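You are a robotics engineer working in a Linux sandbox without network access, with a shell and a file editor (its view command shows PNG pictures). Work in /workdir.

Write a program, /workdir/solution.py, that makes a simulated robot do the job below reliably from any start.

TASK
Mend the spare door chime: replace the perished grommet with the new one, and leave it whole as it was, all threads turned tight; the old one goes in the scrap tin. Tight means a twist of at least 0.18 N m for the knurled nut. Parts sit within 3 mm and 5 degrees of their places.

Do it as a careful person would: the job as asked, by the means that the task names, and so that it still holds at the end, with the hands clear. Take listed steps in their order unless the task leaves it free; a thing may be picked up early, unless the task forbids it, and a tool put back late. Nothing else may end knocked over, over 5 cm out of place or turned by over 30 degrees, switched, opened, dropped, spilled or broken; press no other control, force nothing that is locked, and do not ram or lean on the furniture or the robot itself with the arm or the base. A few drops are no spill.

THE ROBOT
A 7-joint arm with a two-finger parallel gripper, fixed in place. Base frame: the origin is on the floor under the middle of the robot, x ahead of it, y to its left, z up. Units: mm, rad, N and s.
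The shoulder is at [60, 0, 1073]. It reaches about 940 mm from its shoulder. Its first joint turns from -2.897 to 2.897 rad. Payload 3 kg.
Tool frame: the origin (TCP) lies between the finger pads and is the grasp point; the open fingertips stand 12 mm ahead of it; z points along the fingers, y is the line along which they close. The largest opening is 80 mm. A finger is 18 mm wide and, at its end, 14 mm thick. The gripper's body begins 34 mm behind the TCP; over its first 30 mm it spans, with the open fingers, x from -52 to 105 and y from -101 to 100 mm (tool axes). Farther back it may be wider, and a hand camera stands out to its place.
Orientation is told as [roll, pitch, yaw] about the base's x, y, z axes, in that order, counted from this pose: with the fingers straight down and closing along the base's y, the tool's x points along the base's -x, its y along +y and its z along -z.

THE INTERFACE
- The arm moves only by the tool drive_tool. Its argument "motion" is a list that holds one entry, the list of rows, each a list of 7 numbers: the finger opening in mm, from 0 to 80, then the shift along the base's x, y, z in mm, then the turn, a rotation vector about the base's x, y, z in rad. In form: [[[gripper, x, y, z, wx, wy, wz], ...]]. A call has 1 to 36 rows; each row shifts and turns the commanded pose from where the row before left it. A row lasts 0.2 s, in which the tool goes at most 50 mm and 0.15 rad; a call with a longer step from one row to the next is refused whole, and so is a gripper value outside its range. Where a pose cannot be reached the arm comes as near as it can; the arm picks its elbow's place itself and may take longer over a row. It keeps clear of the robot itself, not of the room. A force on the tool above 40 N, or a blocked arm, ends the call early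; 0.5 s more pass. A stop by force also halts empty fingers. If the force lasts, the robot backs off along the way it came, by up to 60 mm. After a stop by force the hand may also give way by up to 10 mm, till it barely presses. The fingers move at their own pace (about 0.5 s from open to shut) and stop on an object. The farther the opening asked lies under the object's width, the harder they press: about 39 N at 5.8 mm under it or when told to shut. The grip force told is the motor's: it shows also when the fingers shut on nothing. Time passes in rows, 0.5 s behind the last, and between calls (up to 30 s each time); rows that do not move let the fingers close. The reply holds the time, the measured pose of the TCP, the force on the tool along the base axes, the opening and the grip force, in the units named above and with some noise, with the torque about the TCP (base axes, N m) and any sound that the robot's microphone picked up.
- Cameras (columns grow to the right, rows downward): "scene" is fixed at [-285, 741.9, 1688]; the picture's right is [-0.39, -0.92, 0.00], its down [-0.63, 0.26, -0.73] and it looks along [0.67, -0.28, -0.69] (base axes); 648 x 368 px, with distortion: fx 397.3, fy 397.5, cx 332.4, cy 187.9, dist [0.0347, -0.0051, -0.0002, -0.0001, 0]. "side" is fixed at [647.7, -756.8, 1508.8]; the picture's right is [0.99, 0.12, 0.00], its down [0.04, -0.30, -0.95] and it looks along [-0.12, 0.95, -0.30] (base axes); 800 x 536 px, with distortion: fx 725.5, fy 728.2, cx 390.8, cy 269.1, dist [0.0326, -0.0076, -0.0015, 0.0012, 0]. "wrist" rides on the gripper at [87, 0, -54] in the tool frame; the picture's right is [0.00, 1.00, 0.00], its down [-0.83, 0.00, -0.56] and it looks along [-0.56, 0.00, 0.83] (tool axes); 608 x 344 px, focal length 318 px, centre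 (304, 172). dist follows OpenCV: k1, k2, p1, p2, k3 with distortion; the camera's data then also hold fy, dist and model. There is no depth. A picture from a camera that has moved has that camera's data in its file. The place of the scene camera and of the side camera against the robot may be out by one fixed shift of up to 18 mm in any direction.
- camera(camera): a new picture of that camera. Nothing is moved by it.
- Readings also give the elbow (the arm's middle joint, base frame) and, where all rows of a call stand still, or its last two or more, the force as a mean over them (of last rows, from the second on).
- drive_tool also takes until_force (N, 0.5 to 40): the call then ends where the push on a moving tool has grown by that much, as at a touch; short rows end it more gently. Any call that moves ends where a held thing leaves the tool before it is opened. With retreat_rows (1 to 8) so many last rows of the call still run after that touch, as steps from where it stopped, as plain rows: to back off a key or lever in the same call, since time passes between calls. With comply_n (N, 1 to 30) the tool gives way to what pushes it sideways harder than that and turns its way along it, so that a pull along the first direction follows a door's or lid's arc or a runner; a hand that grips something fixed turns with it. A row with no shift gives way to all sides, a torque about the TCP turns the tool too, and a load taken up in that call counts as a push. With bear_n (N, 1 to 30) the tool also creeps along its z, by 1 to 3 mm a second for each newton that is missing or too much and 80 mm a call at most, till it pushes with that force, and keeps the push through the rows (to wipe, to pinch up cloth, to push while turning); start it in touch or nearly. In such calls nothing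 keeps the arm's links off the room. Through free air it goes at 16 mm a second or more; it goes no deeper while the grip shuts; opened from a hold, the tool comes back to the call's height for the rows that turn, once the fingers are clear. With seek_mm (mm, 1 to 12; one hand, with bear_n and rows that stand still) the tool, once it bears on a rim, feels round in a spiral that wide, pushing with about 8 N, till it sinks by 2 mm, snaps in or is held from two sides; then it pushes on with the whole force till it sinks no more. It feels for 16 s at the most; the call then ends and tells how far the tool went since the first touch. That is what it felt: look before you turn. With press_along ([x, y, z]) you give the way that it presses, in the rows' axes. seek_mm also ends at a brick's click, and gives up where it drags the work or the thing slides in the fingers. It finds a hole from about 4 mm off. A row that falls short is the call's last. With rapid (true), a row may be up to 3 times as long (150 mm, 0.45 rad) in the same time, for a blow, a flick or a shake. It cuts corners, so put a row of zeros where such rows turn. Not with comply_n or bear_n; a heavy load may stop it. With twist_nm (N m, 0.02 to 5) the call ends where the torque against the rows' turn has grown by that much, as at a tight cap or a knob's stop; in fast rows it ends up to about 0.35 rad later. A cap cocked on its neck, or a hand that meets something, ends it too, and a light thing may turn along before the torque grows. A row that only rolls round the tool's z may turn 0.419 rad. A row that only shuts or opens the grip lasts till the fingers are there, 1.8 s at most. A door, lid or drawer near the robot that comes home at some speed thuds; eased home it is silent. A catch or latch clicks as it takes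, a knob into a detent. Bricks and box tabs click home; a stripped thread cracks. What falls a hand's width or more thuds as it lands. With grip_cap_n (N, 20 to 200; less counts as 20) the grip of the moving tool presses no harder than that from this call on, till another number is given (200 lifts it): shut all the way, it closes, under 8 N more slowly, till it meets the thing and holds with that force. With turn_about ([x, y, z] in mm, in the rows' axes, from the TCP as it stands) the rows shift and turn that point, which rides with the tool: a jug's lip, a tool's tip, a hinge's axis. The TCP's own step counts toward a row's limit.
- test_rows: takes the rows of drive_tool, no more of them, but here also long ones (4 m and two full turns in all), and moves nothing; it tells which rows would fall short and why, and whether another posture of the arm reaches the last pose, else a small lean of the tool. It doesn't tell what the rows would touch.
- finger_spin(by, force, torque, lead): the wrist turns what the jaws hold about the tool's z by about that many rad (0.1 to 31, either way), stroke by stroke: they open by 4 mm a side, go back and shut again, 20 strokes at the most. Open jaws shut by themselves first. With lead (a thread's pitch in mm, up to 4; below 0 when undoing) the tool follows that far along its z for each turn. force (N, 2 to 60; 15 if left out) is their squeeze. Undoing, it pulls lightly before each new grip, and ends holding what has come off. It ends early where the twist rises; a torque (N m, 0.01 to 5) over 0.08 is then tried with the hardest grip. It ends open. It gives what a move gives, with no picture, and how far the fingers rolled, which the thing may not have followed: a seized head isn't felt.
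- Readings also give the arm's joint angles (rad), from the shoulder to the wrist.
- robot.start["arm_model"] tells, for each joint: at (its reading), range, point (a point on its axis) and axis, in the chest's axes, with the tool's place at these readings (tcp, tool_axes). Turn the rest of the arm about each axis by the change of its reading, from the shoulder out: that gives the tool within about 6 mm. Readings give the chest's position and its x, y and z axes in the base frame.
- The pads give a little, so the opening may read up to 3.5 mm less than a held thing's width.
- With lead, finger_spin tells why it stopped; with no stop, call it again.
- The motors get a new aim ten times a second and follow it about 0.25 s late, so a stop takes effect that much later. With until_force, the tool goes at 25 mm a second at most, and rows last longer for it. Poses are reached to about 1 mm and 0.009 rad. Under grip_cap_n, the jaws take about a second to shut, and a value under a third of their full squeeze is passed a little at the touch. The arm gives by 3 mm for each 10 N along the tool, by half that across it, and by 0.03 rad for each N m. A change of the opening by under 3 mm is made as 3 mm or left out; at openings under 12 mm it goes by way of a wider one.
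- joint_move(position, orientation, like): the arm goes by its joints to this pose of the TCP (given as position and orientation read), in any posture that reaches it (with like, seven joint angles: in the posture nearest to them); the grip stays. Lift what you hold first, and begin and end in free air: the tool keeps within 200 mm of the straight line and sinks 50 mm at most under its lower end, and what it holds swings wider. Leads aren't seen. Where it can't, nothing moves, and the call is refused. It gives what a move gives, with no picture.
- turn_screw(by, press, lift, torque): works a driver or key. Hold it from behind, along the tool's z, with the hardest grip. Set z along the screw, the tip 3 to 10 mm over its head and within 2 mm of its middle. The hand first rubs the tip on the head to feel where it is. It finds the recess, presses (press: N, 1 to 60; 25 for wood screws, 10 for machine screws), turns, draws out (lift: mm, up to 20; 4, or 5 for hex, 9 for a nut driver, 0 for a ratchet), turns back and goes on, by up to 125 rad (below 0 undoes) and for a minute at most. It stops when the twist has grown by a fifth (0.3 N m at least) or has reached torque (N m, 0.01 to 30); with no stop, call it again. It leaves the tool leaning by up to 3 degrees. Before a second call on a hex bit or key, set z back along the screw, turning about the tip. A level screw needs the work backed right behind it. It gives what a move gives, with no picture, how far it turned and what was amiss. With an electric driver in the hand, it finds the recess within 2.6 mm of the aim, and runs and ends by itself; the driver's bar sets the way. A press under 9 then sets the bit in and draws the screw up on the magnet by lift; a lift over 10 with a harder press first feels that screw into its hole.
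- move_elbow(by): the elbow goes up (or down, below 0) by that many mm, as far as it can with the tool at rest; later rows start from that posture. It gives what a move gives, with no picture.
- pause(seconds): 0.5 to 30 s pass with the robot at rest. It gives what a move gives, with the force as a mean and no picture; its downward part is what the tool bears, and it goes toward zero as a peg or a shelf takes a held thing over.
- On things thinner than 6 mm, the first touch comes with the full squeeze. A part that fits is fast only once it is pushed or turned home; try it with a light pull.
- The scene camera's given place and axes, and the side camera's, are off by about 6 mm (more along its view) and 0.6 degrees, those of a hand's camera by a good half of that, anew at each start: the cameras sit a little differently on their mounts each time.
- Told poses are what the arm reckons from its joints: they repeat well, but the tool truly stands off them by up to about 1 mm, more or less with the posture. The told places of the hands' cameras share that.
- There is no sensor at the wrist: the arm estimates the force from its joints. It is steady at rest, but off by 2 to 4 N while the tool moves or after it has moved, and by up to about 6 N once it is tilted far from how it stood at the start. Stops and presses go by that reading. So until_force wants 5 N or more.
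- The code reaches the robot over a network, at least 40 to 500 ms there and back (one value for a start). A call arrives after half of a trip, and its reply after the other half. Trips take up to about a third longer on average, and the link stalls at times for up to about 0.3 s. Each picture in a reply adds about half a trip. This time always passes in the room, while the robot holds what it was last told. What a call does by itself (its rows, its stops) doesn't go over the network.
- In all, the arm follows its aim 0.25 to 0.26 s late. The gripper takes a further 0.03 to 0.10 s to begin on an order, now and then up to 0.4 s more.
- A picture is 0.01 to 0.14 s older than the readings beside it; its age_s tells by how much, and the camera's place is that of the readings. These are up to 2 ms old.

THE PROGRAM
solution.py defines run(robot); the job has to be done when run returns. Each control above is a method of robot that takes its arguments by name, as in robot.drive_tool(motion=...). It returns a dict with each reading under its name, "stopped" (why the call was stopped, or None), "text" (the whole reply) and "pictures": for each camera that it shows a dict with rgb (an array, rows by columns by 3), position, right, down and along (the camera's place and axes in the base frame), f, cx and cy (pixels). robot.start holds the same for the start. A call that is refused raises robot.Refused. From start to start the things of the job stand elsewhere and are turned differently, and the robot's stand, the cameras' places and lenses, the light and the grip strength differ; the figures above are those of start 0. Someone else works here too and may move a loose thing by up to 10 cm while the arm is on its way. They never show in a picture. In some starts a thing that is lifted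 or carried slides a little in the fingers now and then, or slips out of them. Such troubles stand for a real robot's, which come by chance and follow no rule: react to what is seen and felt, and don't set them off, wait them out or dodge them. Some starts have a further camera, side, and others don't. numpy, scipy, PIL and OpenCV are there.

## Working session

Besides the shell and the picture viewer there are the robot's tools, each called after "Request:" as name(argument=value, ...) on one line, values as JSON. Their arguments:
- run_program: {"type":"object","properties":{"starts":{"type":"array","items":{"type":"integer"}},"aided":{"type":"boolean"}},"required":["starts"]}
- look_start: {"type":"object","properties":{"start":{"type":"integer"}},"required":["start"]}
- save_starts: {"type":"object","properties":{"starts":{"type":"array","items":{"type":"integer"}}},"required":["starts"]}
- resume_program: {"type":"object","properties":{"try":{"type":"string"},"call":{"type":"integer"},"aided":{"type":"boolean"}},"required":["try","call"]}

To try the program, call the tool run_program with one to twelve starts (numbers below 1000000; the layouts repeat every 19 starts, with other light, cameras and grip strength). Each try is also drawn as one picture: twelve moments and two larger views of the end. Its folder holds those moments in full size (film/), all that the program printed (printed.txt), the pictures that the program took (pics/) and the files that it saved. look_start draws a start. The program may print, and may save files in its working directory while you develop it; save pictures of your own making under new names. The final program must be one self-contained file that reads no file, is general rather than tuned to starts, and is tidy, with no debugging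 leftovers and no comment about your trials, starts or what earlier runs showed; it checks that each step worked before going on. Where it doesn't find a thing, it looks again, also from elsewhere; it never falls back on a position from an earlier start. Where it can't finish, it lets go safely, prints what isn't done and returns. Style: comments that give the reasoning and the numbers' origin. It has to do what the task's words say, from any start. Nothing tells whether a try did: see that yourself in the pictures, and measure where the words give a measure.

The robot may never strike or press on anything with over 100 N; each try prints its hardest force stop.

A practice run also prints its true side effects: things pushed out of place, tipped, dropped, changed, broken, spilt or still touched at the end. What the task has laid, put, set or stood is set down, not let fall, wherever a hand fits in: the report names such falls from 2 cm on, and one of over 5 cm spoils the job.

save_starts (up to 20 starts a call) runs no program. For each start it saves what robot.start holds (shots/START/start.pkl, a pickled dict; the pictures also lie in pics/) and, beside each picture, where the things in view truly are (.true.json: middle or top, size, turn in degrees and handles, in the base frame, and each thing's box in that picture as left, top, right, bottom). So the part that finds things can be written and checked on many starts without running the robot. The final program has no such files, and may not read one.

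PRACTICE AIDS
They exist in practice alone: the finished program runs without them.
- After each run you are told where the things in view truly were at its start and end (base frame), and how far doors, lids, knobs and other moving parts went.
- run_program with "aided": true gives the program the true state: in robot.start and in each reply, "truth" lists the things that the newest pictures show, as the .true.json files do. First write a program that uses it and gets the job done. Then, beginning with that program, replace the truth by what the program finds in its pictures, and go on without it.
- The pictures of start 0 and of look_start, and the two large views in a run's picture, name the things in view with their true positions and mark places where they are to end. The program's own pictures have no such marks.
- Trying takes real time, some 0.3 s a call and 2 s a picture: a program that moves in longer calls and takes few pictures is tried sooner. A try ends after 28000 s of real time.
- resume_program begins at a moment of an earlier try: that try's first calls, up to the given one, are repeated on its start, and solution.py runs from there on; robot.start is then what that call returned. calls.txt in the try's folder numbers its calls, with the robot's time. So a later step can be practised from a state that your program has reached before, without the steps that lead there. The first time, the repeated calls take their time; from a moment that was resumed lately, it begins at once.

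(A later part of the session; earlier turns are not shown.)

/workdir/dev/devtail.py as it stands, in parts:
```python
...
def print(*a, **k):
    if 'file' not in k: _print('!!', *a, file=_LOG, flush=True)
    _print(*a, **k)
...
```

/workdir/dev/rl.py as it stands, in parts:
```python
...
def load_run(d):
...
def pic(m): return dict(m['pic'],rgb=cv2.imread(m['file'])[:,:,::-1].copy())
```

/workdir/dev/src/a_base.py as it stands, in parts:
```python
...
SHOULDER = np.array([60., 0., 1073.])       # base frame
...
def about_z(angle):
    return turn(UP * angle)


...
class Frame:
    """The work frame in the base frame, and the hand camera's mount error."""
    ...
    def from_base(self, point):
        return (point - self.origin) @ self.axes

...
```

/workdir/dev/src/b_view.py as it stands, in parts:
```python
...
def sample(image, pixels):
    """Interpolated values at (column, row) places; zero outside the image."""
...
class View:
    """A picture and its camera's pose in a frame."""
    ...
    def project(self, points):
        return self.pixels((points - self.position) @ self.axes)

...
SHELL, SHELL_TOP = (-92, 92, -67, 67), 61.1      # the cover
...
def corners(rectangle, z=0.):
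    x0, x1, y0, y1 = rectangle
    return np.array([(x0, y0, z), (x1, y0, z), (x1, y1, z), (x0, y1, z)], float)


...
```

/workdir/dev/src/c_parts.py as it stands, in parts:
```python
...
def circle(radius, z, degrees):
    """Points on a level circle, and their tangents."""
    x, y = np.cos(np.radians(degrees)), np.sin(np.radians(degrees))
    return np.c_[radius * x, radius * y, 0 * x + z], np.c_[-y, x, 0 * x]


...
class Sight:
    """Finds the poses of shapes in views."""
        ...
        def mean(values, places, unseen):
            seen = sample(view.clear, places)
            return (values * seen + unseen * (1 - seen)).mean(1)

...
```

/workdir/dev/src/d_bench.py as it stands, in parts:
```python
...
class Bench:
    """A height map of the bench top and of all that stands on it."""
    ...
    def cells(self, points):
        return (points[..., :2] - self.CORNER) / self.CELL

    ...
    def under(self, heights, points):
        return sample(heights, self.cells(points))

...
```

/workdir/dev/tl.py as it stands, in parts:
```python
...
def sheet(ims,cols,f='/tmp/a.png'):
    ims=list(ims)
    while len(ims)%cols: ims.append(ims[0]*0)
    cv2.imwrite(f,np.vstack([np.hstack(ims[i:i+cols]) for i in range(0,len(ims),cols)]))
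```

```bash
cd /workdir/dev; cat src/d_bench.py src/e_hand.py
```

```text
# ----------------------------------------------------------------- the bench

def grid(rectangle, z, spacing):
    x0, x1, y0, y1 = rectangle
    xs, ys = (np.linspace(a, b, int((b - a) / spacing) + 2)
              for a, b in ((x0, x1), (y0, y1)))
    return np.array([(x, y, z) for x in xs for y in ys])


def spot(x, y, half):
    return x - half, x + half, y - half, y + half


# Underside of the hand above its fingers (body, box, camera, wrist), in the
# tool frame; each lies some 2 mm higher in truth.
HAND = np.vstack([grid(field, z, 7.) for field, z in (
    ((-20, 20, -101, 101), -33), ((-33, 33, -101, 101), -50),
    ((-52, -25, -18, 18), -45), ((25, 60, -18, 18), -45),
    ((60, 105, -28, 28), -35), ((-55, 55, -55, 55), -100))])

# The bar is laid on the two rests on the board, far enough to the left that
# the fingers come down between them.
RESTS, RESTS_TOP = [(x - 5, x + 5, -157, -109) for x in (-69, 0)], 24.
ON_RESTS = np.array([-35., -133., RESTS_TOP + 3])
PEG_TOP = 50.
FIXTURES = (
    [(BOARD, BOARD_TOP), (LABEL, BOARD_TOP + 0.1), (FLANGE, FLANGE_TOP),
     ((-88, 88, -63, 63), PLATE_TOP), (spot(73, -124, 3), 24.),     # a pin
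     ((-35, 35, -12, 12), 50.), (spot(0, 0, 3), STUD_TOP)]          # coils
    + [(rest, RESTS_TOP) for rest in RESTS]
    + [(spot(x, 0, 3), 58.) for x in (-23, 23)]                     # plungers
    + [(spot(x, -15, 5), 28.) for x in (-44, 44)]                   # terminals
    + [(spot(x, y, 5), BOARD_TOP + 1) for x in (-114, 114) for y in (-151, 73)]
    + [(spot(x, y, 2.5), PEG_TOP) for _, _, y, peg in BARS for x in (-peg, peg)])


def hand_points(opening):
    fingers = [ndimage.zoom(finger.reshape(3, 2, 2, 3), (3, 2, 2, 1), order=1)
               for finger in finger_points(opening)]
    return np.vstack([HAND, np.reshape(fingers, (-1, 3))])


def disc(radius):
    return cv2.getStructuringElement(cv2.MORPH_ELLIPSE, (2 * radius + 1,) * 2)


class Bench:
    """A height map of the bench top and of all that stands on it."""

    CELL, CORNER, SHAPE = 2., np.array([-480., -340.]), (320, 480)
    CLUTTER = 72.       # the most that is assumed of what is not wood

    def __init__(self, views, sight):
        self.parts = []
        rows, columns = np.indices(self.SHAPE)
        self.places = np.dstack([columns, rows]) * self.CELL + self.CORNER
        # A ray that ends on wood (or on the grommet or the tin, which are
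        # mapped as parts) has passed through empty space.
        bare = [view.clear * cv2.medianBlur(np.max(
            [sight.like(view, tint) for tint in (WOOD, RED, GREEN)], axis=0), 5)
            for view in views]
        self.ground = np.zeros(self.SHAPE, np.float32)
        for z in np.arange(0., self.CLUTTER, 6.):
            level = np.dstack([self.places, 0 * rows + z])
            empty = np.max([sample(mask, view.project(level))
                            for mask, view in zip(bare, views)], axis=0) > 0.3
            self.ground[~empty] = z + 6
        self.ground = cv2.morphologyEx(self.ground, cv2.MORPH_OPEN, disc(2))
        # Before the first row that is mostly wood, the bench has ended.
        beside = abs(self.places[0, :, 0]) < 200
        front = ((self.ground[:, beside] == 0).mean(1) > 0.6).argmax()
        self.ground[:front + 8] = 0
        board = self.footprint(corners(np.add(BOARD, (-12, 12, -12, 12))))
        self.ground[board] = 0
        self.known = (self.ground == 0) & (rows >= front)
        for field, top in FIXTURES:
            self.paint(self.ground, corners(field, top))

    def cells(self, points):
        return (points[..., :2] - self.CORNER) / self.CELL

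    def footprint(self, cloud):
        mask = np.zeros(self.SHAPE, np.uint8)
        hull = cv2.convexHull(self.cells(cloud).round().astype(np.int32))
        return cv2.fillConvexPoly(mask, hull, 1) > 0

    def paint(self, heights, cloud):
        np.maximum(heights, self.footprint(cloud) * cloud[:, 2].max(),
                   out=heights, casting='unsafe')

    def heights(self, without=None, margin=0.):
        heights = self.ground.copy()
        for part in self.parts:
            if part is not without and part.centre is not None:
                for solid in part.shape.solids:
                    self.paint(heights, part.centre + solid @ part.axes.T)
        return cv2.dilate(heights, disc(int(margin / self.CELL)))

    def under(self, heights, points):
        return sample(heights, self.cells(points))

    def clearance(self, heights, cloud, positions, axes):
        """Least height over the map of a tool-frame cloud, at each pose."""
        points = positions[:, None] + cloud @ axes.transpose(0, 2, 1)
        return (points[..., 2] - self.under(heights, points)).min(1)

    def in_sight(self, heights, camera, target):
        line = target + np.outer(np.arange(10., 130., 4.), unit(camera - target))
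        return (line[:, 2] > self.under(heights, line) - 2).all()

    def room(self, heights, kept_free=()):
        """How far each cell is from any step, any clutter and the edge."""
        flat = cv2.morphologyEx(heights, cv2.MORPH_GRADIENT, disc(1)) == 0
        flat &= self.known & (heights <= BOARD_TOP)
        for cloud in kept_free:
            flat &= ~self.footprint(cloud)
        return ndimage.distance_transform_edt(flat).astype('f4') * self.CELL


# ------------------------------------------------- looking, taking, laying down

class Hold:
    """How a part sits in the fingers: its middle and axes in the tool frame."""

    def __init__(self, centre, axes, position, tool):
        self.offset, self.axes = (centre - position) @ tool, tool.T @ axes
        # The tilt of the hand at which the part is upright.
        self.tilt = np.arctan2(self.axes[0, 2], -self.axes[2, 2])

    def pose(self, centre, yaw, tilt):
        """The tool pose that brings the part's middle to `centre`."""
        return centre - attitude(yaw, tilt) @ self.offset, yaw, tilt

    def level_pose(self, centre, yaw):
        """The same for an oblong part that is to lie level at its own yaw."""
        along = attitude(0., self.tilt) @ self.axes[:, 0]
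        return self.pose(centre, yaw - np.arctan2(along[1], along[0]), self.tilt)


class Worker:
    """Finds, takes and lays down parts, keeping the hand clear of the rest."""

    TILTS = (-0.3, 0.8)     # beyond them the camera or the body meets the bench
    UPRIGHT = 0.3           # a round part that leans less falls onto its end
    FOUND = 0.48            # rating from which a part counts as seen
    # Where to look to see the whole working area: (x, y, z), yaw, tilt, range.
    ROUND = (((-230, -90, 0), 90, 0.2, 360), ((-170, -60, 20), 20, 0., 300),
             ((0, -90, 20), 90, 0.3, 330), ((230, -90, 0), 90, 0.2, 360),
             ((160, -60, 20), 170, 0.2, 320), ((0, 40, 20), 170, 0.5, 320))

    def __init__(self, robot):
        self.robot, self.arm = robot, Arm(robot)
        self.bench = self.sight = self.held = self.hold = None
        self.kept_free = {}

    # -- moving

    def load(self):
        """The hand and what it holds, as points in the tool frame."""
        clouds = [hand_points(self.arm.width)]
        if self.held:
            x, y, z = self.held.shape.size / 2
            underside = grid((-x, x, -y, y), -z, 5.)
            clouds.append(self.hold.offset + underside @ self.hold.axes.T)
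        return np.vstack(clouds)

    def route(self, position, yaw, tilt):
        """Up, across and down; low, so that nothing could fall far."""
        arm = self.arm
        yaw = arm.unwind(position, yaw)
        if self.bench is None:
            return [(position, yaw, tilt)]
        way = np.linspace([*arm.aim[:2], 0, arm.yaw, arm.tilt],
                          [*position[:2], 0, yaw, tilt], 100)
        level = 8 - self.bench.clearance(
            self.bench.heights(self.held, 4), self.load(), way[:, :3],
            np.array([attitude(*angles) for angles in way[:, 3:]])).min()
        poses = [(at_height(arm.aim, level), arm.yaw, arm.tilt),
                 (at_height(position, level), yaw, tilt), (position, yaw, tilt)]
        return [pose for pose, needed in zip(poses, (
            arm.aim[2] < level, position[2] < level, True)) if needed]

    def go(self, position, yaw, tilt):
        self.arm.follow(self.route(position, yaw, tilt),
                        step=25. if self.held else 45.)

    def within_reach(self, position, yaw, tilt):
        """A quick test; the arm's own one has the last word."""
        # The wrist lies 207 mm up the tool and 88 mm out from the last joint;
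        # it was found to get no farther than about 715 mm from the shoulder.
        arm = self.arm
        out = position - arm.frame.from_base(SHOULDER)
        up = -attitude(yaw, tilt)[:, 2]
        wrist = out + 207 * up - 88 * unit(out - up * (out @ up))
        middle = arm.bearing(position) + arm.YAW_MIDDLE
        return np.linalg.norm(wrist) < 715 and abs(wrap(yaw - middle)) < 2.72

    def ease_to(self, position):
        """Come down the last 10 mm, steering out the joints' friction."""
        arm = self.arm
        for z in position[2] + np.array([7., 4.5, 2., 0.]):
            miss = position - arm.position
            arm.shift(at_height(0.6 * miss, z - arm.aim[2]))

    # -- looking

    def look_at(self, target, yaw, tilt, distance):
        """A view of the target, from as near the wished side as is in reach."""
        sight = unit(np.array([-0.45, 0., 0.89]))   # passes above the fingers
        for swing, lower in ((0, 0), (0, 0.3), (0.3, 0.3), (0.6, 0.5)):
            angles = (yaw + swing * wrap(self.arm.bearing(target) - yaw),
                      max(tilt - lower, -0.3))
            position = target - attitude(*angles) @ (LENS + sight * distance)
            if self.bench and self.bench.clearance(
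                    self.bench.heights(self.held, 4), self.load(),
                    position[None], attitude(*angles)[None]) < 8:
                continue
            route = self.route(position, *angles)
            if self.arm.can_reach(route):
                self.arm.follow(route)
                return [self.arm.look()]
        return []

    def look_round(self, stations):
        for target, yaw, tilt, distance in stations:
            yield from self.look_at(np.array(target, float), np.radians(yaw),
                                    tilt, distance)

    def spot_in(self, view, part):
        """The likeliest places of a lost part in one view, best first."""
        bench, shape = self.bench, part.shape
        stride = 2 if shape.round else 3
        floor = bench.heights(part, 4)[::stride, ::stride]
        usable = bench.known[::stride, ::stride]
        feet = np.dstack([bench.places[::stride, ::stride], floor])[usable]
        for other in bench.parts:       # the caps all look the same
            if other.shape is shape and other is not part \
                    and other.centre is not None:
                feet = feet[np.linalg.norm((feet - other.centre)[:, :2], axis=1)
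                            > shape.size[0] * 0.7]
        if shape.round:     # on end, or on its side in four directions
            stances = [(np.eye(3), shape.size[2] / 2)] + [
                (about_z(yaw) @ turn([0, np.pi / 2, 0]), shape.size[0] / 2)
                for yaw in np.arange(4) * np.pi / 4]
        else:
            stances = [(about_z(yaw), shape.size[2] / 2)
                       for yaw in np.arange(24) * np.pi / 24]
        seeds = []
        like = view.clear * self.sight.like(view, shape.tint)
        for axes, rise in stances:
            centres = feet + UP * rise
            probes = shape.inside[::len(shape.inside) // 4] @ axes.T
            centres = centres[sample(like, view.project(
                centres[:, None] + probes)).mean(1) > 0.25]
            if len(centres):
                rating = self.sight.rate(view, shape, centres, np.tile(
                    axes, (len(centres), 1, 1)), 2.5)
                seeds += [(rating[i], centres[i], axes)
                          for i in np.argsort(-rating)[:40]]
        spread = ((2, 2, 0.5, 0.15, 0.15, 0) if shape.round
                  else (3, 3, 0.5, 0, 0, 0.05))
        found = []
        for _, centre, axes in sorted(seeds, key=lambda seed: -seed[0]):
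            if len(found) < 5 and all(apart(centre, fit[1]) > shape.size[1]
                                      for fit in found):
                found.append(self.sight.fit([view], shape, centre, axes, spread))
        return sorted(found, key=lambda fit: -fit[0])

    def examine(self, part, centre, axes):
        """Look closely from three sides; True if the part is there."""
        shape, heights = part.shape, self.bench.heights(part)
        distance = 150 + shape.size[0] * 0.7
        views = []
        for yaws in ((90, 60, 120), (170, 200, 140), (10, -15, 40)):
            for yaw, tilt in [(y, t) for t in (0., 0.35) for y in np.radians(yaws)]:
                lens = centre - attitude(yaw, tilt) @ (-0.45, 0, 0.89) * distance
                if self.bench.in_sight(heights, lens, centre):
                    views += self.look_at(centre, yaw, tilt, distance)
                    break
        if len(views) < 2:
            views += self.look_at(centre, FACING, 0.5, distance)
        if not views:
            return False
        if shape.round:
            seeds = np.vstack([[axes], Rotation.random(299, 0).as_matrix()])
            spread = 3, 3, 3, 0.2, 0.2, 0
        else:
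            seeds, spread = axes[None], (4, 4, 4, 0.08, 0.08, 0.08)
        _, centre, axes = self.sight.fit(
            views, shape, np.tile(centre, (len(seeds), 1)), seeds, spread)
        rating, centre, axes = self.sight.fit(views, shape, centre, axes,
                                              np.multiply(spread, 0.4))
        if rating < self.FOUND:
            return False
        if shape.round:
            axes = self.right_way_up(views, shape, centre, axes)
        elif abs(wrap(np.arctan2(axes[1, 0], axes[0, 0]) - part.yaw)) > np.pi / 2:
            axes = axes @ about_z(np.pi)
        part.centre, part.axes = centre, axes
        floor = float(self.bench.under(heights, centre))
        if part.lean < 0.2 and abs(centre[2] - shape.size[2] / 2 - floor) < 2.5:
            # It lies flat: that is known better than it can be seen.
            part.centre = at_height(centre, floor + shape.size[2] / 2)
            part.axes = about_z(part.yaw)
        return True

    def right_way_up(self, views, shape, centre, axes):
        """A round part's axes, with z pointing away from its blind hole."""
        flipped = axes * (1, -1, -1)
        if shape.through:
            return axes if axes[2, 2] > 0 else flipped
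        votes = 0.
        for view in views:
            facing = unit(view.position - centre) @ axes[:, 2]
            middle, ring = (np.median(sample(view.tint, view.project(
                centre + circle(radius, np.sign(facing) * shape.size[2] / 2,
                                np.arange(0, 360, 30))[0] @ axes.T))[:, 2])
                for radius in (1., 0.33 * shape.size[0]))
            # A hole is darker than the face round it by over a third.
            hole = ring - middle > 0.35
            votes += facing * abs(facing) * (-2 if hole else 1)
        return axes if votes > 0 else flipped

    def search(self, part, views=()):
        """Find a lost part: near where it was, then all over the bench."""
        near = part.last_known
        stations = [(near, yaw, 0.3, 260) for yaw in (90, 170, 10)]
        tried = []
        for source in (views, self.look_round(stations + list(self.ROUND) * 2)):
            for view in source:
                for rating, centre, axes in self.spot_in(view, part)[:2]:
                    if rating > self.FOUND and all(
                            apart(centre, place) > 8 for place in tried):
                        tried.append(centre)
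                        if self.examine(part, centre, axes):
                            return
        raise Trouble(f'the {part.name} is nowhere to be seen')

    def still_there(self, part, view):
        """Check a part's place in a view, and correct it by the view."""
        spread = 2, 2, 0, 0, 0, 0 if part.shape.round else 0.02
        rating, centre, axes = self.sight.fit([view], part.shape, part.centre,
                                              part.axes, spread)
        if rating < self.FOUND:
            part.lose(part.centre)
            return False
        part.centre, part.axes = centre, axes
        return True

    # -- taking

    def grasps(self, part, opening, goals=()):
        """Poses that grip the part, the best first.

        `goals` are (middle, yaw) pairs, one of which has to be reachable with
        the grip; the first that is comes with the pose.
        """
        shape, bench, up = part.shape, self.bench, part.axes[:, 2]
        tilts = np.arange(self.TILTS[0], self.TILTS[1] + 0.01, 0.1)
        if not shape.round:
            yaws = part.yaw + np.array([0, np.pi])
        elif self.UPRIGHT < part.lean < np.pi - self.UPRIGHT:
            yaws = np.arctan2(up[1], up[0]) + np.array([0, np.pi])
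        else:
            yaws = np.radians(np.arange(0, 360, 15))
        cloud = hand_points(opening)
        tight, wide = bench.heights(part, 2), bench.heights(part, 6)
        options = []
        for grip in part.centre + shape.grips @ part.axes.T:
            for yaw in yaws:
                tools = np.array([attitude(yaw, tilt) for tilt in tilts])
                # The tips reach down to the part's underside, or nearly.
                places = grip - tools[:, :, 2] * (TIPS - shape.grip_height / 2)
                lifts = np.maximum(
                    0.8 - bench.clearance(tight, cloud, places, tools), 0.5)
                places = places + np.outer(lifts, UP)
                crowded = bench.clearance(wide, cloud, places, tools) < 0
                for tilt, tool, place, lift, near in zip(
                        tilts, tools, places, lifts, crowded):
                    x, _, z = (grip - place) @ tool
                    if (abs(x) > 5 or z > TIPS - 1
                            or not self.within_reach(place, yaw, tilt)):
                        continue
                    hold = Hold(part.centre, part.axes, place, tool)
                    goal = next((goal for goal in goals if self.has_room(
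                        part, cloud, tight, hold.level_pose(*goal))), None)
                    if goals and goal is None:
                        continue
                    # Lean that laying it down could not take out costs most.
                    left = abs(hold.tilt - np.clip(hold.tilt, *self.TILTS))
                    cost = (4 * max(left - 0.2, 0) + abs(hold.tilt)
                            + 0.5 * abs(tilt) + 0.05 * lift + 0.5 * near
                            + 0.05 * abs(wrap(yaw - FACING - 0.2)))
                    options.append((cost, (place, yaw, tilt), goal))
        return [option[1:] for option in sorted(options, key=lambda o: o[0])]

    def has_room(self, part, cloud, heights, pose):
        position, yaw, tilt = pose
        return self.within_reach(*pose) and self.bench.clearance(
            heights, cloud, position[None], attitude(yaw, tilt)[None]) > -0.5

    def reach_for(self, part, goals=()):
        """Bring the open fingers round a part; gives the goal chosen."""
        arm, opening = self.arm, part.shape.grip_width + 10
        for _ in range(5):
            if part.centre is None:
                self.search(part)
            for (position, yaw, tilt), goal in self.grasps(part, opening, goals)[:12]:
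                route = self.route(position + UP * 35, yaw, tilt)
                if arm.can_reach(route + [(position, *route[-1][1:])]):
                    break
            else:
                raise Trouble(f'the hand cannot get at the {part.name}')
            self.go(position + UP * 35, yaw, tilt)
            arm.set_fingers(opening)
            expected = part.centre
            if not self.still_there(part, arm.look()):
                continue
            if apart(part.centre, expected) > 2.5:
                continue
            position = position + part.centre - expected
            arm.shift(position + UP * 15 - arm.aim)
            if arm.feel_to(position[2], step=4.):
                if arm.position[2] > position[2] + 2:
                    part.lose(part.centre)
                    continue
            # Someone may have moved it since the last look.
            if self.still_there(part, arm.look()):
                return goal
        raise Trouble(f'the fingers did not get round the {part.name}')

    def close_on(self, part, spread=(1, 0, 0, 0, 0.03, 0)):
        arm = self.arm
        arm.set_fingers(0.)
        # The pads give: rigid parts read up to 1 mm under their width.
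        if not -4.5 < arm.width - part.shape.grip_width < 1.5:
            width = arm.width
            arm.set_fingers(part.shape.grip_width + 10)
            part.lose(part.centre)
            raise Trouble(f'the fingers closed to {width} mm on the {part.name}')
        arm.held_width, self.held = arm.width, part
        self.hold = Hold(part.centre, part.axes, arm.position, arm.axes)
        # The pads centre it and square it up; it may also have rolled.
        self.hold.offset[1] = 0.
        self.hold = self.see_hold(spread)[1]

    def see_hold(self, spread):
        """(rating, hold) of the held part in a new picture."""
        arm, hold = self.arm, self.hold
        view = arm.look()
        position, tool = arm.position, arm.axes
        rating, centre, axes = self.sight.fit(
            [View(view.picture, view.frame)], self.held.shape,
            position + tool @ hold.offset, tool @ hold.axes, spread, tool)
        return rating, Hold(centre, axes, position, tool)

    def take(self, part, goals=()):
        goal = self.reach_for(part, goals)
        self.close_on(part)
        return goal

    # -- laying down

    def let_go(self):
        part, arm = self.held, self.arm
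        part.centre = arm.position + arm.axes @ self.hold.offset
        part.axes = arm.axes @ self.hold.axes
        self.held = None
        arm.set_fingers(part.shape.grip_width + 9)

    def free_places(self, part):
        """Places on bare wood for a small part, the best first."""
        bench = self.bench
        heights = bench.heights(part)
        room = bench.room(heights, self.kept_free.values())[::4, ::4]
        places = np.dstack([bench.places, heights])[::4, ::4]
        out = np.linalg.norm((places - self.arm.frame.from_base(SHOULDER))[..., :2], axis=2)
        way = np.linalg.norm((places - (0, -60, 0))[..., :2], axis=2)
        cost = way + 5 * np.maximum(34 - room, 0) + 3 * np.maximum(out - 700, 0)
        usable = room > part.shape.size[0] / 2 + 7
        return places[usable][np.argsort(cost[usable])]

    def round_pose(self, part, centre):
        """A tool pose that stands the held round part at `centre`, or None."""
        bench, hold = self.bench, self.hold
        cloud = hand_points(part.shape.grip_width + 9)
        heights = bench.heights(part, 4)
        tilt = np.clip(hold.tilt, *self.TILTS)
        lean = abs(hold.tilt - tilt)
        radius, _, half = part.shape.size / 2
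        centre = centre + UP * (radius * np.sin(lean) + half * abs(np.cos(lean)) - half)
        # If the fingertips land first, the part drops the last bit.
        slack = 4 + 6 * np.sin(lean)
        for swing in sorted(np.radians(np.arange(-165, 181, 15)), key=abs):
            pose = hold.pose(centre, FACING + swing, tilt)
            if self.has_room(part, cloud, heights - slack, pose):
                route = self.route(pose[0] + UP * 12, *pose[1:])
                if self.arm.can_reach(route + [(pose[0], *route[-1][1:])]):
                    return pose
        return None

    def lay(self, position, yaw, tilt):
        """Set the held part down by touch; False if something is in the way."""
        arm = self.arm
        self.go(position + UP * 14, yaw, tilt)
        # The arm gives by some 3 mm before it feels the touch.
        arm.feel_to(position[2] - 9)
        if arm.position[2] > position[2] + 5:
            return False
        self.let_go()
        return True

    def park(self, part):
        """Stand the held round part on a free place."""
        blocked = []
        for place in self.free_places(part)[:400:4]:
            if any(apart(place, other) < 40 for other in blocked):
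                continue
            centre = place + UP * part.shape.size[2] / 2
            pose = self.round_pose(part, centre)
            if pose is None:
                continue
            if not self.lay(*pose):
                blocked.append(place)
            elif abs(self.hold.tilt) < 0.1:
                part.centre, part.axes = at_height(part.centre, centre[2]), np.eye(3)
                return
            else:
                part.lose(centre)
                return
        raise Trouble(f'there is no free place for the {part.name}')
```

```bash
cd /workdir/dev; cat src/f_job.py devtail.py
```

```text
# ------------------------------------------------------------------- the job

class Job(Worker):
    """The repair, step by step."""

    BENCH = 900.        # rough height of the bench top; it is measured later
    TIGHT = 0.24        # N m: the 0.18 asked, and the reading's error

    def __init__(self, robot):
        super().__init__(robot)
        self.nut = Part('knurled nut', NUT, (0, 0, RIB_TOP + 7.5))
        self.cover = Part('cover', COVER, (0, 0, 45))
        self.new, self.tin = Part('new grommet', NEW), Part('scrap tin', TIN)
        self.old = self.bar = self.caps = None
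        # For each bar: itself, the grommets under it and the caps over it.
        self.stacks = [
            (Part(name, shape, (0, y, PLATE_TOP + 14)),
             [Part('old grommet', SOUND, (x, y, PLATE_TOP + 5.5)) for x in (-peg, peg)],
             [Part('keeper cap', CAP, (x, y, PLATE_TOP + 24)) for x in (-peg, peg)])
            for name, shape, y, peg in BARS]

    def steps(self):
        yield 'find the chime', self.survey
        yield 'find the new grommet and the tin', self.find_loose_things
        yield 'clear a place for the cover', self.make_room
        yield 'undo the nut', self.undo_nut
        yield 'lift the cover off', self.remove_cover
        yield 'clear the rests', lambda: self.clear_from('bar')
        yield 'lay the new grommet flat', lambda: self.stand_up(self.new)
        yield 'find the perished grommet', self.find_perished
        for index in (0, 1):
            yield 'pull a keeper cap off', lambda: self.pull_cap(self.caps[index])
        yield 'lift the tone bar off', self.remove_bar
        yield 'put the old grommet in the tin', self.scrap_old
        yield 'fit the new grommet', self.fit_grommet
        yield 'put the tone bar back', self.fit_bar
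        for index in (0, 1):
            yield 'press a keeper cap on', lambda: self.fit_cap(self.caps[index])
        yield 'put the cover back', self.fit_cover
        yield 'screw the nut on', self.start_nut
        yield 'tighten the nut', self.tighten_nut

    # -- getting to know the place

    def sight_chime(self):
        """Find the chime in a fixed camera and confirm it with the hand's."""
        arm = self.arm
        for camera in ('scene', 'side', 'scene'):
            if camera not in self.robot.start['pictures']:
                continue
            picture = self.robot.camera(camera=camera)['pictures'][camera]
            _, frame = match_chime(View(picture, BASE), (0, 0), 1000, 5.,
                                   np.radians(np.arange(-180, 180, 7.5)), self.BENCH)
            arm.set_frame(frame)
            for view in self.look_round([((0, -40, 30), 90, 0.15, 340)]):
                headings = frame.heading + np.radians(np.arange(-8, 9, 2))
                _, frame = max((match_chime(
                    view.moved_to(BASE), frame.origin, 280, 2.5, headings,
                    self.BENCH + rise) for rise in range(-30, 31, 15)),
                    key=lambda match: match[0])
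                frame, share = fit_frame([view], frame, [0] * 6 + [5, 5, 10, 0.03])
                if share > 0.6:
                    arm.set_frame(frame)
                    return view
        raise Trouble('the chime is nowhere to be seen')

    def survey(self):
        """Measure the chime's place and the hand camera's mount together."""
        # Views with the hand turned and tilted tell the two apart.
        close = [((0, -25, 55), yaw, tilt, 195) for yaw, tilt in (
            (0, 0.6), (0, 0.), (90, 0.), (180, 0.6), (180, 0.))]
        stations = [*self.ROUND[:2], *close[:3], *self.ROUND[2:], *close[3:]]
        views = [self.sight_chime(), *self.look_round(stations)]
        frame, share = fit_frame(views, self.arm.frame,
                                 [0.008] * 3 + [5] * 6 + [0.02])
        if share < 0.8 or len(views) < 7:
            raise Trouble('the views of the chime do not agree')
        self.arm.set_frame(frame)
        self.views = [view.moved_to(frame) for view in views]
        self.sight = Sight(self.views)
        self.bench = Bench(self.views, self.sight)
        self.bench.parts = [self.nut, self.cover, self.new, self.tin] + [
            part for bar, grommets, caps in self.stacks
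            for part in (bar, *grommets, *caps)]

    def find_loose_things(self):
        for part in (self.tin, self.new):
            if part.centre is None:
                self.search(part, self.views)

    def cover_places(self):
        """(middle, yaw) pairs where the cover can stand, the best first."""
        bench = self.bench
        others = [part for part in bench.parts if part is not self.cover]
        bench.parts, everything = [self.tin], bench.parts
        heights = bench.heights()
        bench.parts = everything
        room = bench.room(heights) * (heights == 0)
        shoulder = self.arm.frame.from_base(SHOULDER)
        options = []
        for yaw in (0., -np.pi / 2):
            foot = grid(SHELL, 0, 12.) @ about_z(yaw).T
            places = np.dstack([bench.places, heights])[::2, ::2][room[::2, ::2] > 60]
            gaps = bench.under(room, places[:, None] + foot).min(1)
            for place, gap in zip(places[gaps > 1], gaps[gaps > 1]):
                cost = (apart(place, (0, 0)) + 15 * max(6 - gap, 0)
                        + 3 * max(apart(place, shoulder) - 700, 0))
                options.append((cost, place + UP * 30, yaw))
        return [option[1:] for option in sorted(options, key=lambda o: o[0])]

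    def make_room(self):
        """Keep places free for the cover and the bar; move the grommet off."""
        places = self.cover_places()
        if not places:
            raise Trouble('there is no free place for the cover')
        centre, yaw = places[0]
        self.cover_goals = [(centre, yaw), (centre, yaw + np.pi)]
        self.kept_free = {
            'cover': centre + corners(np.add(SHELL, (-6, 6, -6, 6))) @ about_z(yaw).T,
            'bar': ON_RESTS + corners((-84, 84, -30, 30))}
        self.clear_from('cover')

    def clear_from(self, place):
        """Move the new grommet away if it lies on a place that is needed."""
        bench, new = self.bench, self.new
        if new.centre is None:
            self.search(new)
        taken = bench.footprint(self.kept_free[place]).astype('f4')
        if bench.under(cv2.dilate(taken, disc(12)), new.centre):
            self.take(new)
            self.park(new)

    def stand_up(self, part):
        """Turn a round part, by as many grips as it takes, onto its end."""
        for _ in range(5):
            if part.centre is None:
                self.search(part)
            if part.lean < 0.05:
                return
            self.take(part)
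            self.park(part)
        raise Trouble(f'the {part.name} does not stay upright')

    # -- taking apart

    def spin_nut(self, angle, force, rise):
        """Turn the nut, gripping it where it stands `rise` mm over its seat."""
        arm = self.arm
        self.go_straight(self.nut.home + UP * (6.5 + rise), FACING)
        arm.read(self.robot.finger_spin(by=angle, lead=np.sign(angle), force=force))
        arm.resync()
        holding = arm.width < 27
        arm.opening = 0. if holding else 36.
        return holding

    def undo_nut(self):
        arm, nut = self.arm, self.nut
        if nut.centre is not None and apart(nut.centre, nut.home) < 5:
            self.go(nut.home + UP * 25, FACING, 0.)
            arm.set_fingers(36.)
            for chunk in range(8):
                # Two turns at a time, as the hand creeps upwards while it
                # spins. Some five turns of a 1 mm thread hold the nut.
                rise = min(2. * chunk, 5.5)
                holding = self.spin_nut(-12.6, 25 if chunk else 45, rise)
                if not holding and chunk > 1:
                    self.go_straight(nut.home + UP * 12, FACING)
                    arm.set_fingers(0.)
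                    holding = not arm.feel_to(arm.aim[2] + 10, force=10.)
                if holding:
                    break
                arm.set_fingers(36.)
            else:
                raise Trouble('the nut does not come off its stud')
            self.go_straight(nut.home + UP * 25, FACING)
            nut.centre, nut.axes = arm.position - UP * 7, np.eye(3)
            self.close_on(nut, (0, 0, 2, 0, 0.03, 0))
            self.park(nut)

    def go_straight(self, position, yaw):
        arm = self.arm
        arm.follow([(position, arm.unwind(position, yaw), 0.)], step=10.)

    def remove_cover(self):
        goal = self.take(self.cover, self.cover_goals)
        self.arm.shift(UP * 40, step=8.)
        if not self.lay(*self.hold.level_pose(*goal)):
            raise Trouble('something lies where the cover is to stand')
        self.cover.centre = at_height(self.cover.centre, goal[0][2])
        self.cover.axes = about_z(self.cover.yaw)

    def find_perished(self):
        """The perished grommet is tan; the sound ones are black."""
        grommets = [(grommet, stack) for stack in self.stacks for grommet in stack[1]]
        flank = np.vstack([circle(13, z, np.arange(-115, -64, 10))[0] for z in (-3, -1, 1)])
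        tan = np.zeros(len(grommets))
        stations = [((x, 0, 30), 90, tilt, 220) for tilt in (-0.1, 0.1) for x in (-40, 40)]
        for count, view in enumerate(self.look_round(stations), 1):
            for index, (grommet, _) in enumerate(grommets):
                pixels = view.project(grommet.centre + flank)
                tan[index] += (sample(self.sight.like(view, TAN), pixels).mean()
                               - sample(self.sight.like(view, BLACK), pixels).mean())
            second, first = np.sort(tan)[-2:] / count
            if count > 1 and first > 0.2 and second < 0:
                self.old, (self.bar, _, self.caps) = grommets[tan.argmax()]
                self.old.shape, self.new.home = PERISHED, self.old.home
                return
        raise Trouble('no one grommet looks perished')

    def pull_cap(self, cap):
        if cap.centre is not None and apart(cap.centre, cap.home) < 5:
            self.take(cap)
            # It takes up to 25 N, for which the arm gives by some 12 mm.
            self.arm.shift(UP * 22, step=3., give=20.)
            self.hold = self.see_hold((0, 0, 2, 0, 0.03, 0))[1]
            self.park(cap)

    def remove_bar(self):
        bar = self.bar
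        goals = [(ON_RESTS + (x, 0, 0), 0.) for x in (0, -12, 12)]
        goal = self.take(bar, goals)
        self.arm.shift(UP * 20, step=4.)
        if not self.lay(*self.hold.level_pose(*goal)):
            raise Trouble('something lies where the bar is to rest')
        bar.centre, bar.axes = at_height(bar.centre, goal[0][2]), about_z(bar.yaw)

    def scrap_old(self):
        old, tin = self.old, self.tin
        self.take(old)
        self.arm.shift(UP * 32, step=5.)
        views = self.look_at(tin.centre, FACING, 0., 230)
        if not (views and self.still_there(tin, views[0])):
            self.search(tin)
        centre = tin.centre + UP * (4 + 5.5 - 14)
        pose = self.round_pose(old, centre)
        if pose is None or not self.lay(*pose):
            raise Trouble('the hand does not get into the tin')

    # -- putting together

    def lower_onto(self, part, pose, meets, slack=2.):
        """Lower the held part over its peg, which it meets `meets` mm early."""
        arm = self.arm
        position, yaw, tilt = pose
        above = position + UP * (meets + 3)
        self.go(above + UP * 10, yaw, tilt)
        self.see_hold((0, 0, 1.5, 0, 0.03, 0))
        self.ease_to(above)
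        arm.feel_to(position[2] - 7)
        if arm.position[2] > position[2] + slack:
            arm.drive([[0.] * 7] * 2, bear_n=8, seek_mm=4)
            arm.resync()
            if arm.position[2] > position[2] + slack:
                arm.feel_to(position[2] - 7, force=9.)
        if arm.position[2] > position[2] + slack:
            raise Trouble(f'the {part.name} stops '
                          f'{arm.position[2] - position[2]:.0f} mm high')

    def seat(self, part):
        self.let_go()
        part.centre, part.axes = part.home, np.eye(3)

    def fit_round(self, part, rise, meets, slack=2.):
        self.stand_up(part)
        self.take(part)
        pose = self.round_pose(part, part.home + UP * rise)
        if pose is None:
            raise Trouble(f'the hand cannot bring the {part.name} to its place')
        self.lower_onto(part, pose, meets - rise, slack)

    def fit_grommet(self):
        self.fit_round(self.new, 0., PEG_TOP - PLATE_TOP)
        self.seat(self.new)

    def fit_bar(self):
        goal = self.take(self.bar, [(self.bar.home, 0.)])
        self.lower_onto(self.bar, self.hold.level_pose(*goal), PEG_TOP - PLATE_TOP - 11)
        self.seat(self.bar)

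    def fit_cap(self, cap):
        arm = self.arm
        self.fit_round(cap, 2., PEG_TOP - PLATE_TOP - 17, 2.5)
        self.seat(cap)
        # Pressed with the shut fingertips, it cannot slide in the grip.
        top = cap.home + UP * (7 + TIPS)
        self.go(top + UP * 10, arm.yaw, 0.)
        arm.set_fingers(0.)
        arm.feel_to(top[2] - 4)
        for _ in range(12):
            arm.shift(-UP * 1.5, give=25.)
            if 'snap' in arm.heard or arm.force[2] > 32:
                break
        self.go(top + UP * 15, arm.yaw, 0.)

    def fit_cover(self):
        goal = self.take(self.cover, [(self.cover.home, 0.)])
        self.lower_onto(self.cover, self.hold.level_pose(*goal), STUD_TOP - 58 + 3)
        self.seat(self.cover)

    def start_nut(self):
        self.fit_round(self.nut, 5.5, STUD_TOP - RIB_TOP)
        self.arm.held_width = self.held = None
        for rise in (5, 3, 1):
            self.spin_nut(12.6, 15, rise)
        self.nut.centre, self.nut.axes = self.nut.home, np.eye(3)

    def twist(self):
        """Mean torque against eight small clockwise steps of the hand."""
        arm, readings = self.arm, []
        for _ in range(8):
            arm.follow([(arm.aim, arm.yaw - 0.015, 0.)])
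            readings.append(arm.reply['wrist_torque'][2])
        return np.mean(readings[2:])

    def tighten_nut(self):
        arm = self.arm
        place = self.nut.home + UP * 6.5
        for _ in range(8):
            self.go_straight(place, FACING + 0.8)
            idle = self.twist()
            arm.set_fingers(0.)
            arm.follow([(arm.aim, arm.yaw - 1.2, 0.)])
            torque = self.twist() - idle
            arm.set_fingers(36.)
            if torque > self.TIGHT:
                return
        raise Trouble('the nut does not get tight')

    def work(self):
        for task, step in self.steps():
            for attempt in range(4):
                try:
                    step()
                    break
                except Trouble as trouble:
                    print(f'{task}: {trouble}')
                    if isinstance(trouble, Slipped):
                        self.held.lose(self.arm.position)
                        self.held = None
                    elif self.held:
                        return
            else:
                return
        self.go(at_height(self.arm.aim, 200), self.arm.yaw, 0.)


def run(robot):
    Job(robot).work()


# ======================= DEV ONLY =======================
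import pickle as _pk, time as _time, traceback as _tb
_LOG = open('log.txt', 'w')
_META = []
_DEV = dict(truth=None, n=0, job=None)
def log(*a):
    print(*[np.round(x, 2) if isinstance(x, (np.ndarray, float)) else x for x in a], file=_LOG, flush=True)
class _Proxy:
    def __init__(s, r):
        s._r = r; s.start = r.start; s.Refused = r.Refused
    def __getattr__(s, name):
        f = getattr(s._r, name)
        def call(**k):
            rep = f(**k); _DEV['n'] += 1
            job = _DEV['job']
            if name == 'camera':
                _DEV['truth'] = rep.get('truth')
                if job is not None:
                    pic = {a: b for a, b in rep['pictures'][k['camera']].items() if a != 'rgb'}
                    _META.append(dict(n=_DEV['n'], cam=k['camera'], pic=pic, truth=rep.get('truth'), width=job.arm.width, frame=job.arm.frame.values.copy(), tcp=job.arm.position, axes=job.arm.axes))
                log('#', _DEV['n'], 'camera', k['camera'])
            elif name == 'test_rows':
                if 'would fall short' in rep: log('#', _DEV['n'], 'test', rep['text'][:150].replace('\n', ' '))
            else:
                p = np.array(rep['position'])
                if job is not None: p = job.arm.frame.from_base(p)
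                extra = {a: b for a, b in k.items() if a != 'motion'}
                odd = [l for l in rep['text'].splitlines() if l.split(':')[0] not in ('clock','position','orientation','ft_force','mean force','wrist_torque','width','finger_force','joint angles','elbow','chest position','chest axes') and not l.startswith('joints allow')]
                log('#', _DEV['n'], name[:6], len(k['motion'][0]) if 'motion' in k else '', 't', rep['clock'], np.round(p, 1), 'F', rep['ft_force'], 'Tz', rep['wrist_torque'][2], 'w', rep['width'], extra or '', ' | '.join(odd)[:260])
            return rep
        return call
_init = Job.__init__
def _init2(s, robot):
    _init(s, robot); _DEV['job'] = s
Job.__init__ = _init2
def _truths(job, kinds=None):
    out = []
    for t in _DEV['truth'] or []:
        if 'centre' in t: out.append((t['name'], job.arm.frame.from_base(np.array(t['centre'])), t.get('tilt'), round(float(np.degrees(wrap(np.radians(t.get('yaw', 0)) - job.arm.frame.heading))))))
    return out
_NAMES = {'knurled nut': 'knurled nut', 'cover': 'chime cover', 'new grommet': 'new grommet', 'scrap tin': 'scrap tin', 'old grommet': 'perished grommet', 'keeper cap': 'keeper cap', 'long bar': 'long tone bar', 'short bar': 'short tone bar'}
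def _true(job, part, near):
    c = [t for t in _truths(job) if t[0] == _NAMES[part.name]]
    if not c or near is None: return 'true ' + str([(np.round(t[1]).tolist(), t[2]) for t in c])
    t = min(c, key=lambda t: np.linalg.norm(t[1] - near))
    return f'true-est {np.round(t[1] - near, 1)} tilt {t[2]} yaw {t[3]}'
def _wrapm(cls, name, after=None, before=None):
    f = getattr(cls, name)
    def g(s, *a, **k):
        if before: before(s, *a, **k)
        r = f(s, *a, **k)
        if after: after(s, r, *a, **k)
        return r
    setattr(cls, name, g)
_wrapm(Sight, 'fit', lambda s, r, *a, **k: _DEV.__setitem__('fit', r))
_wrapm(Worker, 'still_there', lambda s, r, part, view: log('  still', part.name, r, 'rating', float(_DEV['fit'][0]), _DEV['fit'][1], _true(s, part, _DEV['fit'][1])))
_wrapm(Worker, 'examine', lambda s, r, part, c, a: log('  examine', part.name, r, 'rating', float(_DEV['fit'][0]), _DEV['fit'][1], 'lean', round(float(np.degrees(np.arccos(abs(_DEV['fit'][2][2, 2]))))), round(float(np.degrees(part.lean))), _true(s, part, _DEV['fit'][1])))
_wrapm(Worker, 'spot_in', lambda s, r, view, part: log('  spot', part.name, [(round(float(x[0]), 2), np.round(x[1]).tolist()) for x in r[:3]]))
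_wrapm(Worker, 'see_hold', lambda s, r, sp: log('  hold', s.held.name, 'rating', float(r[0]), 'was', s.hold.offset, round(float(np.degrees(s.hold.tilt)), 1), 'now', r[1].offset, round(float(np.degrees(r[1].tilt)), 1), _true(s, s.held, s.arm.position + s.arm.axes @ r[1].offset)))
_wrapm(Job, 'twist', lambda s, r: log('  twist', float(r)))
_wrapm(Worker, 'go', None, lambda s, p, y, t: log('  go', p, round(float(np.degrees(y))), round(float(np.degrees(t)))))
_wrapm(Arm, 'follow', lambda s, r, *a, **k: log('#     miss', s.position - s.aim, Rotation.from_matrix(s.axes @ s.aim_axes.T).as_rotvec() * 100))
_steps = Job.steps
def _steps2(s):
    for task, step in _steps(s):
        log('==', task, 'call', _DEV['n']); _DEV['task'] = task
        yield task, step
    _DEV['task'] = 'ALL DONE'
Job.steps = _steps2
_print = print
def print(*a, **k):
    if 'file' not in k: _print('!!', *a, file=_LOG, flush=True)
    _print(*a, **k)
_run = run
def run(robot):
    try:
        _run(_Proxy(robot))
    except Exception:
        print(_tb.format_exc()[-1200:])
    finally:
        j = _DEV['job']; _print('last:', _DEV.get('task'))
        _pk.dump(dict(meta=_META, frame=j.arm.frame.values if j else None), open('meta.pkl', 'wb'))
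```

View /workdir/start0/pics/000_scene.png

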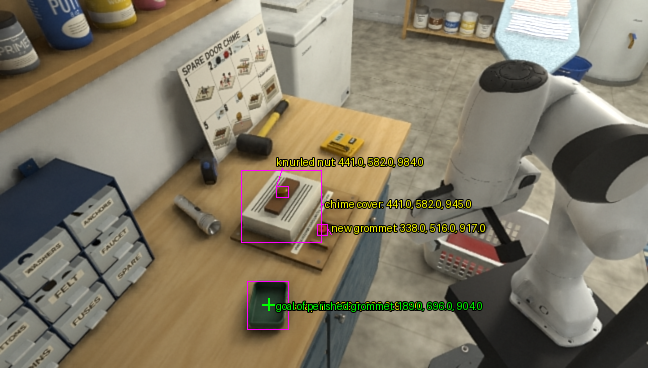

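```bash
cd /workdir/dev; cat rl.py tl.py; ls; ls ../runs | tail -30; ls ../runs/015_start0 ../runs/015_start0/pics | head -80; grep -v '^#' ../runs/015_start0/log.txt | cut -c1-220
```

```text
# offline loader for dev runs
import pickle,glob,os,sys,json
import numpy as np, cv2
def load_run(d):
    if not os.path.isdir(d): d=glob.glob(f'/workdir/runs/{int(d):03d}_*')[0]
    M=pickle.load(open(d+'/meta.pkl','rb'))
    fs=sorted(glob.glob(d+'/pics/*.png'),key=lambda f:int(os.path.basename(f).split('_')[0]))
    fs=[f for f in fs if int(os.path.basename(f).split('_')[0])>0]
    fs=fs[len(fs)-len(M['meta']):]
    for m,f in zip(M['meta'],fs): m['file']=f
    M['dir']=d
    return M
def pic(m): return dict(m['pic'],rgb=cv2.imread(m['file'])[:,:,::-1].copy())
from rl import *
import time
np.set_printoptions(suppress=True,linewidth=200,precision=2)
exec(''.join(open(f).read() for f in sorted(glob.glob('/workdir/dev/src/*.py'))))
def draw(im,v,shape,c,R,col=(0,255,0),s=1):
    if shape.round:
        t=v.position-c; up=R[:,2]*np.sign(t@R[:,2]); side=unit(np.cross(up,t)); R=np.stack([np.cross(side,up),side,up],1)
    for x in v.project(c+shape.points@R.T): cv2.circle(im,tuple(((x+.5)*s*16-8).round().astype(int).clip(-99999,99999)),16,col,-1,shift=4)
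def crop(v,shape,c,R,half=70,s=2):
    im=cv2.resize(v.picture['rgb'][:,:,::-1],None,fx=s,fy=s,interpolation=cv2.INTER_CUBIC); draw(im,v,shape,c,R,s=s)
    q=v.project(c).clip(0,(607,343))*s
    return cv2.getRectSubPix(im,(2*half*s,2*half*s),(float(q[0]),float(q[1])))
def sheet(ims,cols,f='/tmp/a.png'):
    ims=list(ims)
    while len(ims)%cols: ims.append(ims[0]*0)
    cv2.imwrite(f,np.vstack([np.hstack(ims[i:i+cols]) for i in range(0,len(ims),cols)]))
build.sh
cal0.pkl
calib.py
calib2.py
devtail.py
e1.py
e2.py
e3.py
e4.py
e5.py
e6.py
e7.py
lib0.py
mont.py
ortho.py
rl.py
s_job.py
src
t_b.py
t_coarse.py
t_col.py
t_fit.py
t_fit2.py
t_fit3.py
t_n.py
t_o.py
tl.py
002_start0
003_start0
004_start0
005_start0
006_start0
007_start0
008_start0
009_start0
010_start11
010_start2
010_start7
011_start0
011_start11
011_start12
011_start2
011_start3
011_start7
012_start0
013_start0
014_start0
015_start0
../runs/015_start0:
calls.txt
film
film.png
log.txt
meta.pkl
pics
printed.txt
solution.py

../runs/015_start0/pics:
000_scene.json
000_scene.png
000_side.json
000_side.png
000_wrist.json
000_wrist.png
001_scene.json
001_scene.png
006_wrist.json
006_wrist.png
010_wrist.json
010_wrist.png
015_wrist.json
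015_wrist.png
020_wrist.json
020_wrist.png
024_wrist.json
024_wrist.png
029_wrist.json
029_wrist.png
033_wrist.json
033_wrist.png
038_wrist.json
038_wrist.png
043_wrist.json
043_wrist.png
048_wrist.json
048_wrist.png
053_wrist.json
053_wrist.png
057_wrist.json
057_wrist.png
062_wrist.json
062_wrist.png
067_wrist.json
067_wrist.png
072_wrist.json
072_wrist.png
077_wrist.json
077_wrist.png
081_wrist.json
081_wrist.png
086_wrist.json
086_wrist.png
104_wrist.json
104_wrist.png
114_wrist.json
114_wrist.png
118_wrist.json
118_wrist.png
121_wrist.json
121_wrist.png
== find the chime call 0
== find the new grommet and the tin call 50
  spot scrap tin [(0.59, [-248.0, -94.0, 12.0])]
  examine scrap tin True rating 0.63 [-259.79  -96.66   12.02] lean 6 0 true-est [ 2.  -0.3  2.3] tilt 0 yaw 21
  spot new grommet [(0.8, [-26.0, -120.0, 16.0])]
  examine new grommet True rating 0.76 [ -25.63 -120.11   17.09] lean 3 0 true-est [0.5 1.2 0.2] tilt 0 yaw 158
== clear a place for the cover call 74
== undo the nut call 74
  go [  0.    0.  107.5] 90 0
  hold knurled nut rating 0.64 was [-0.07  0.    6.7 ] -0.0 now [-0.07  0.    7.7 ] 1.4 true-est [ 1.5 -0.3  1.2] tilt 0 yaw -176
  go [167.91 -59.91  29.19] 135 1
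== lift the cover off call 92
  go [  0.6   -0.   110.47] 180 -6
  still cover True rating 0.71 [-0.34 -0.33 45.  ] true-est [1.4 0.9 0.3] tilt 0 yaw 0
  still cover True rating 0.6 [-0.31 -0.23 45.  ] true-est [1.4 0.8 0.3] tilt 0 yaw 0
  hold cover rating 0.59 was [ 2.03  0.   30.27] -5.8 now [ 1.47  0.   30.27] -5.3 true-est [1.2 0.4 0.3] tilt 0 yaw 0
  go [-226.65   32.     74.28] -180 -5
!! lift the cover off: the arm fell short of a pose
```

```bash
cd /workdir/dev; cat > t_map.py <<'E'
from tl import *
class FakeRobot:
    def __init__(s): pass
def offline(run, n=None):
    M=load_run(run)
    fr=Frame(M['frame'])
    ms=[m for m in M['meta'] if m['cam']=='wrist'][:n or 12]
    views=[View(pic(m),fr,m['width']) for m in ms]
    return M,fr,views
if __name__=='__main__':
    ims=[]
    for run in sys.argv[1:]:
        M,fr,views=offline('/workdir/runs/'+run)
        sight=Sight(views); b=Bench(views,sight)
        im=cv2.applyColorMap((b.ground*3).clip(0,255).astype('u1'),cv2.COLORMAP_JET)
        im[b.known]=(255,255,255)
        sh=fr.from_base(SHOULDER)
        cv2.circle(im,tuple(b.cells(sh).astype(int)),int(790/2),(0,0,0),1)
        for x in range(-400,401,100):
            for y in range(-300,301,100): cv2.drawMarker(im,tuple(b.cells(np.array([x,y])).astype(int)),(0,0,0),0,5)
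        ims.append(im[::-1].copy()); print(run,sh)
    sheet(ims,2)
E
python3 t_map.py 015_start0 011_start2 011_start3 011_start7 011_start11 011_start12
```

```text
015_start0 [ 142.91 -680.45  173.32]
011_start2 [  -7.54 -580.3   172.72]
011_start3 [  92.17 -580.48  173.34]
011_start7 [  50.85 -663.17  172.07]
011_start11 [  -7.39 -580.42  173.32]
011_start12 [ 142.7  -680.66  172.69]
```

View /tmp/a.png

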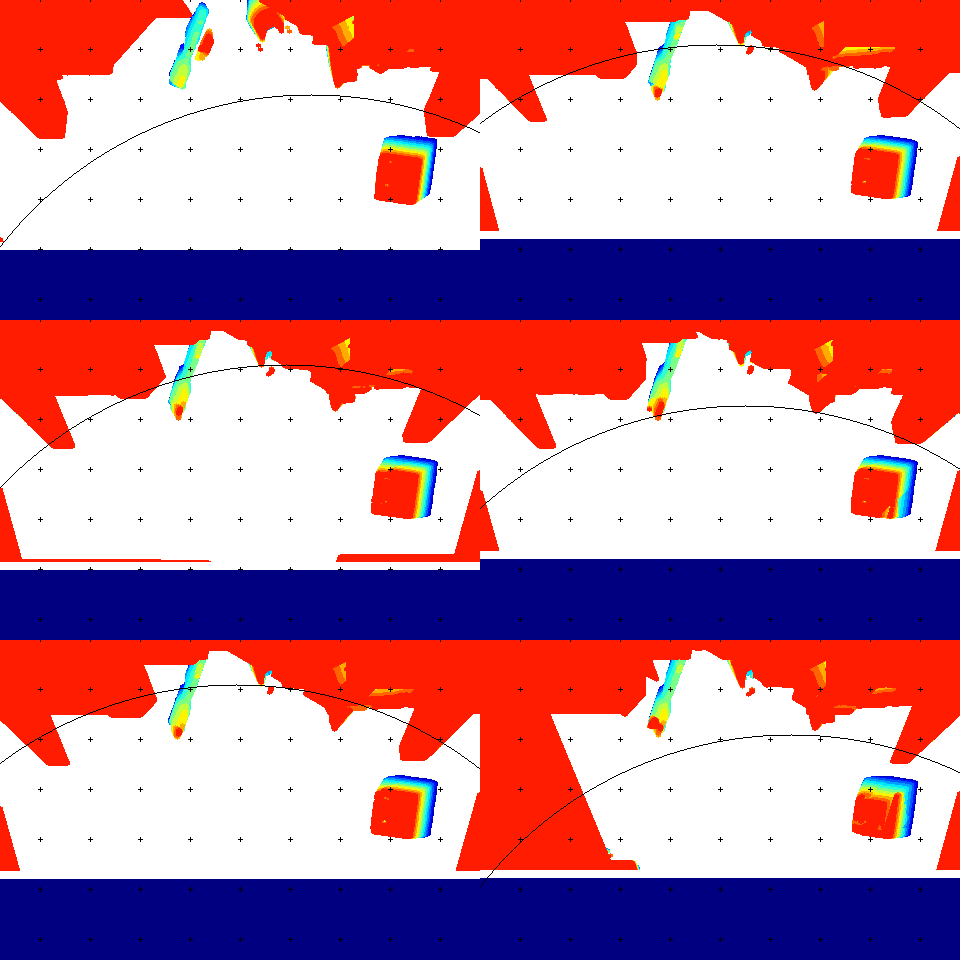

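```bash
cd /workdir/dev; cat > t_m2.py <<'E'
from t_map import *
M,fr,views=offline('/workdir/runs/'+sys.argv[1])
sight=Sight(views); b=Bench(views,sight)
xs=np.arange(100,420,1.); ys=np.arange(220,-220,-1.)
X,Y=np.meshgrid(xs,ys)
ims=[]
for v in views:
    P=np.dstack([X,Y,0*X])
    q=v.project(P)
    if sample(v.clear,q).mean()<0.3: continue
    im=sample(v.rgb,q)[:,:,::-1].clip(0,255).astype('u1').copy()
    g=(b.under(b.ground,P)>3).astype('u1')
    cs,_=cv2.findContours(g,cv2.RETR_LIST,cv2.CHAIN_APPROX_NONE); cv2.drawContours(im,cs,-1,(255,0,0),1)
    c=corners(SHELL)@about_z(np.pi/2).T+(205,30,0)
    cv2.polylines(im,[np.c_[c[:,0]-100,220-c[:,1]].astype(int)],True,(0,255,0),1)
    ims.append(im)
sheet(ims,4)
E
python3 t_m2.py 015_start0
```

```text
(no output)
```

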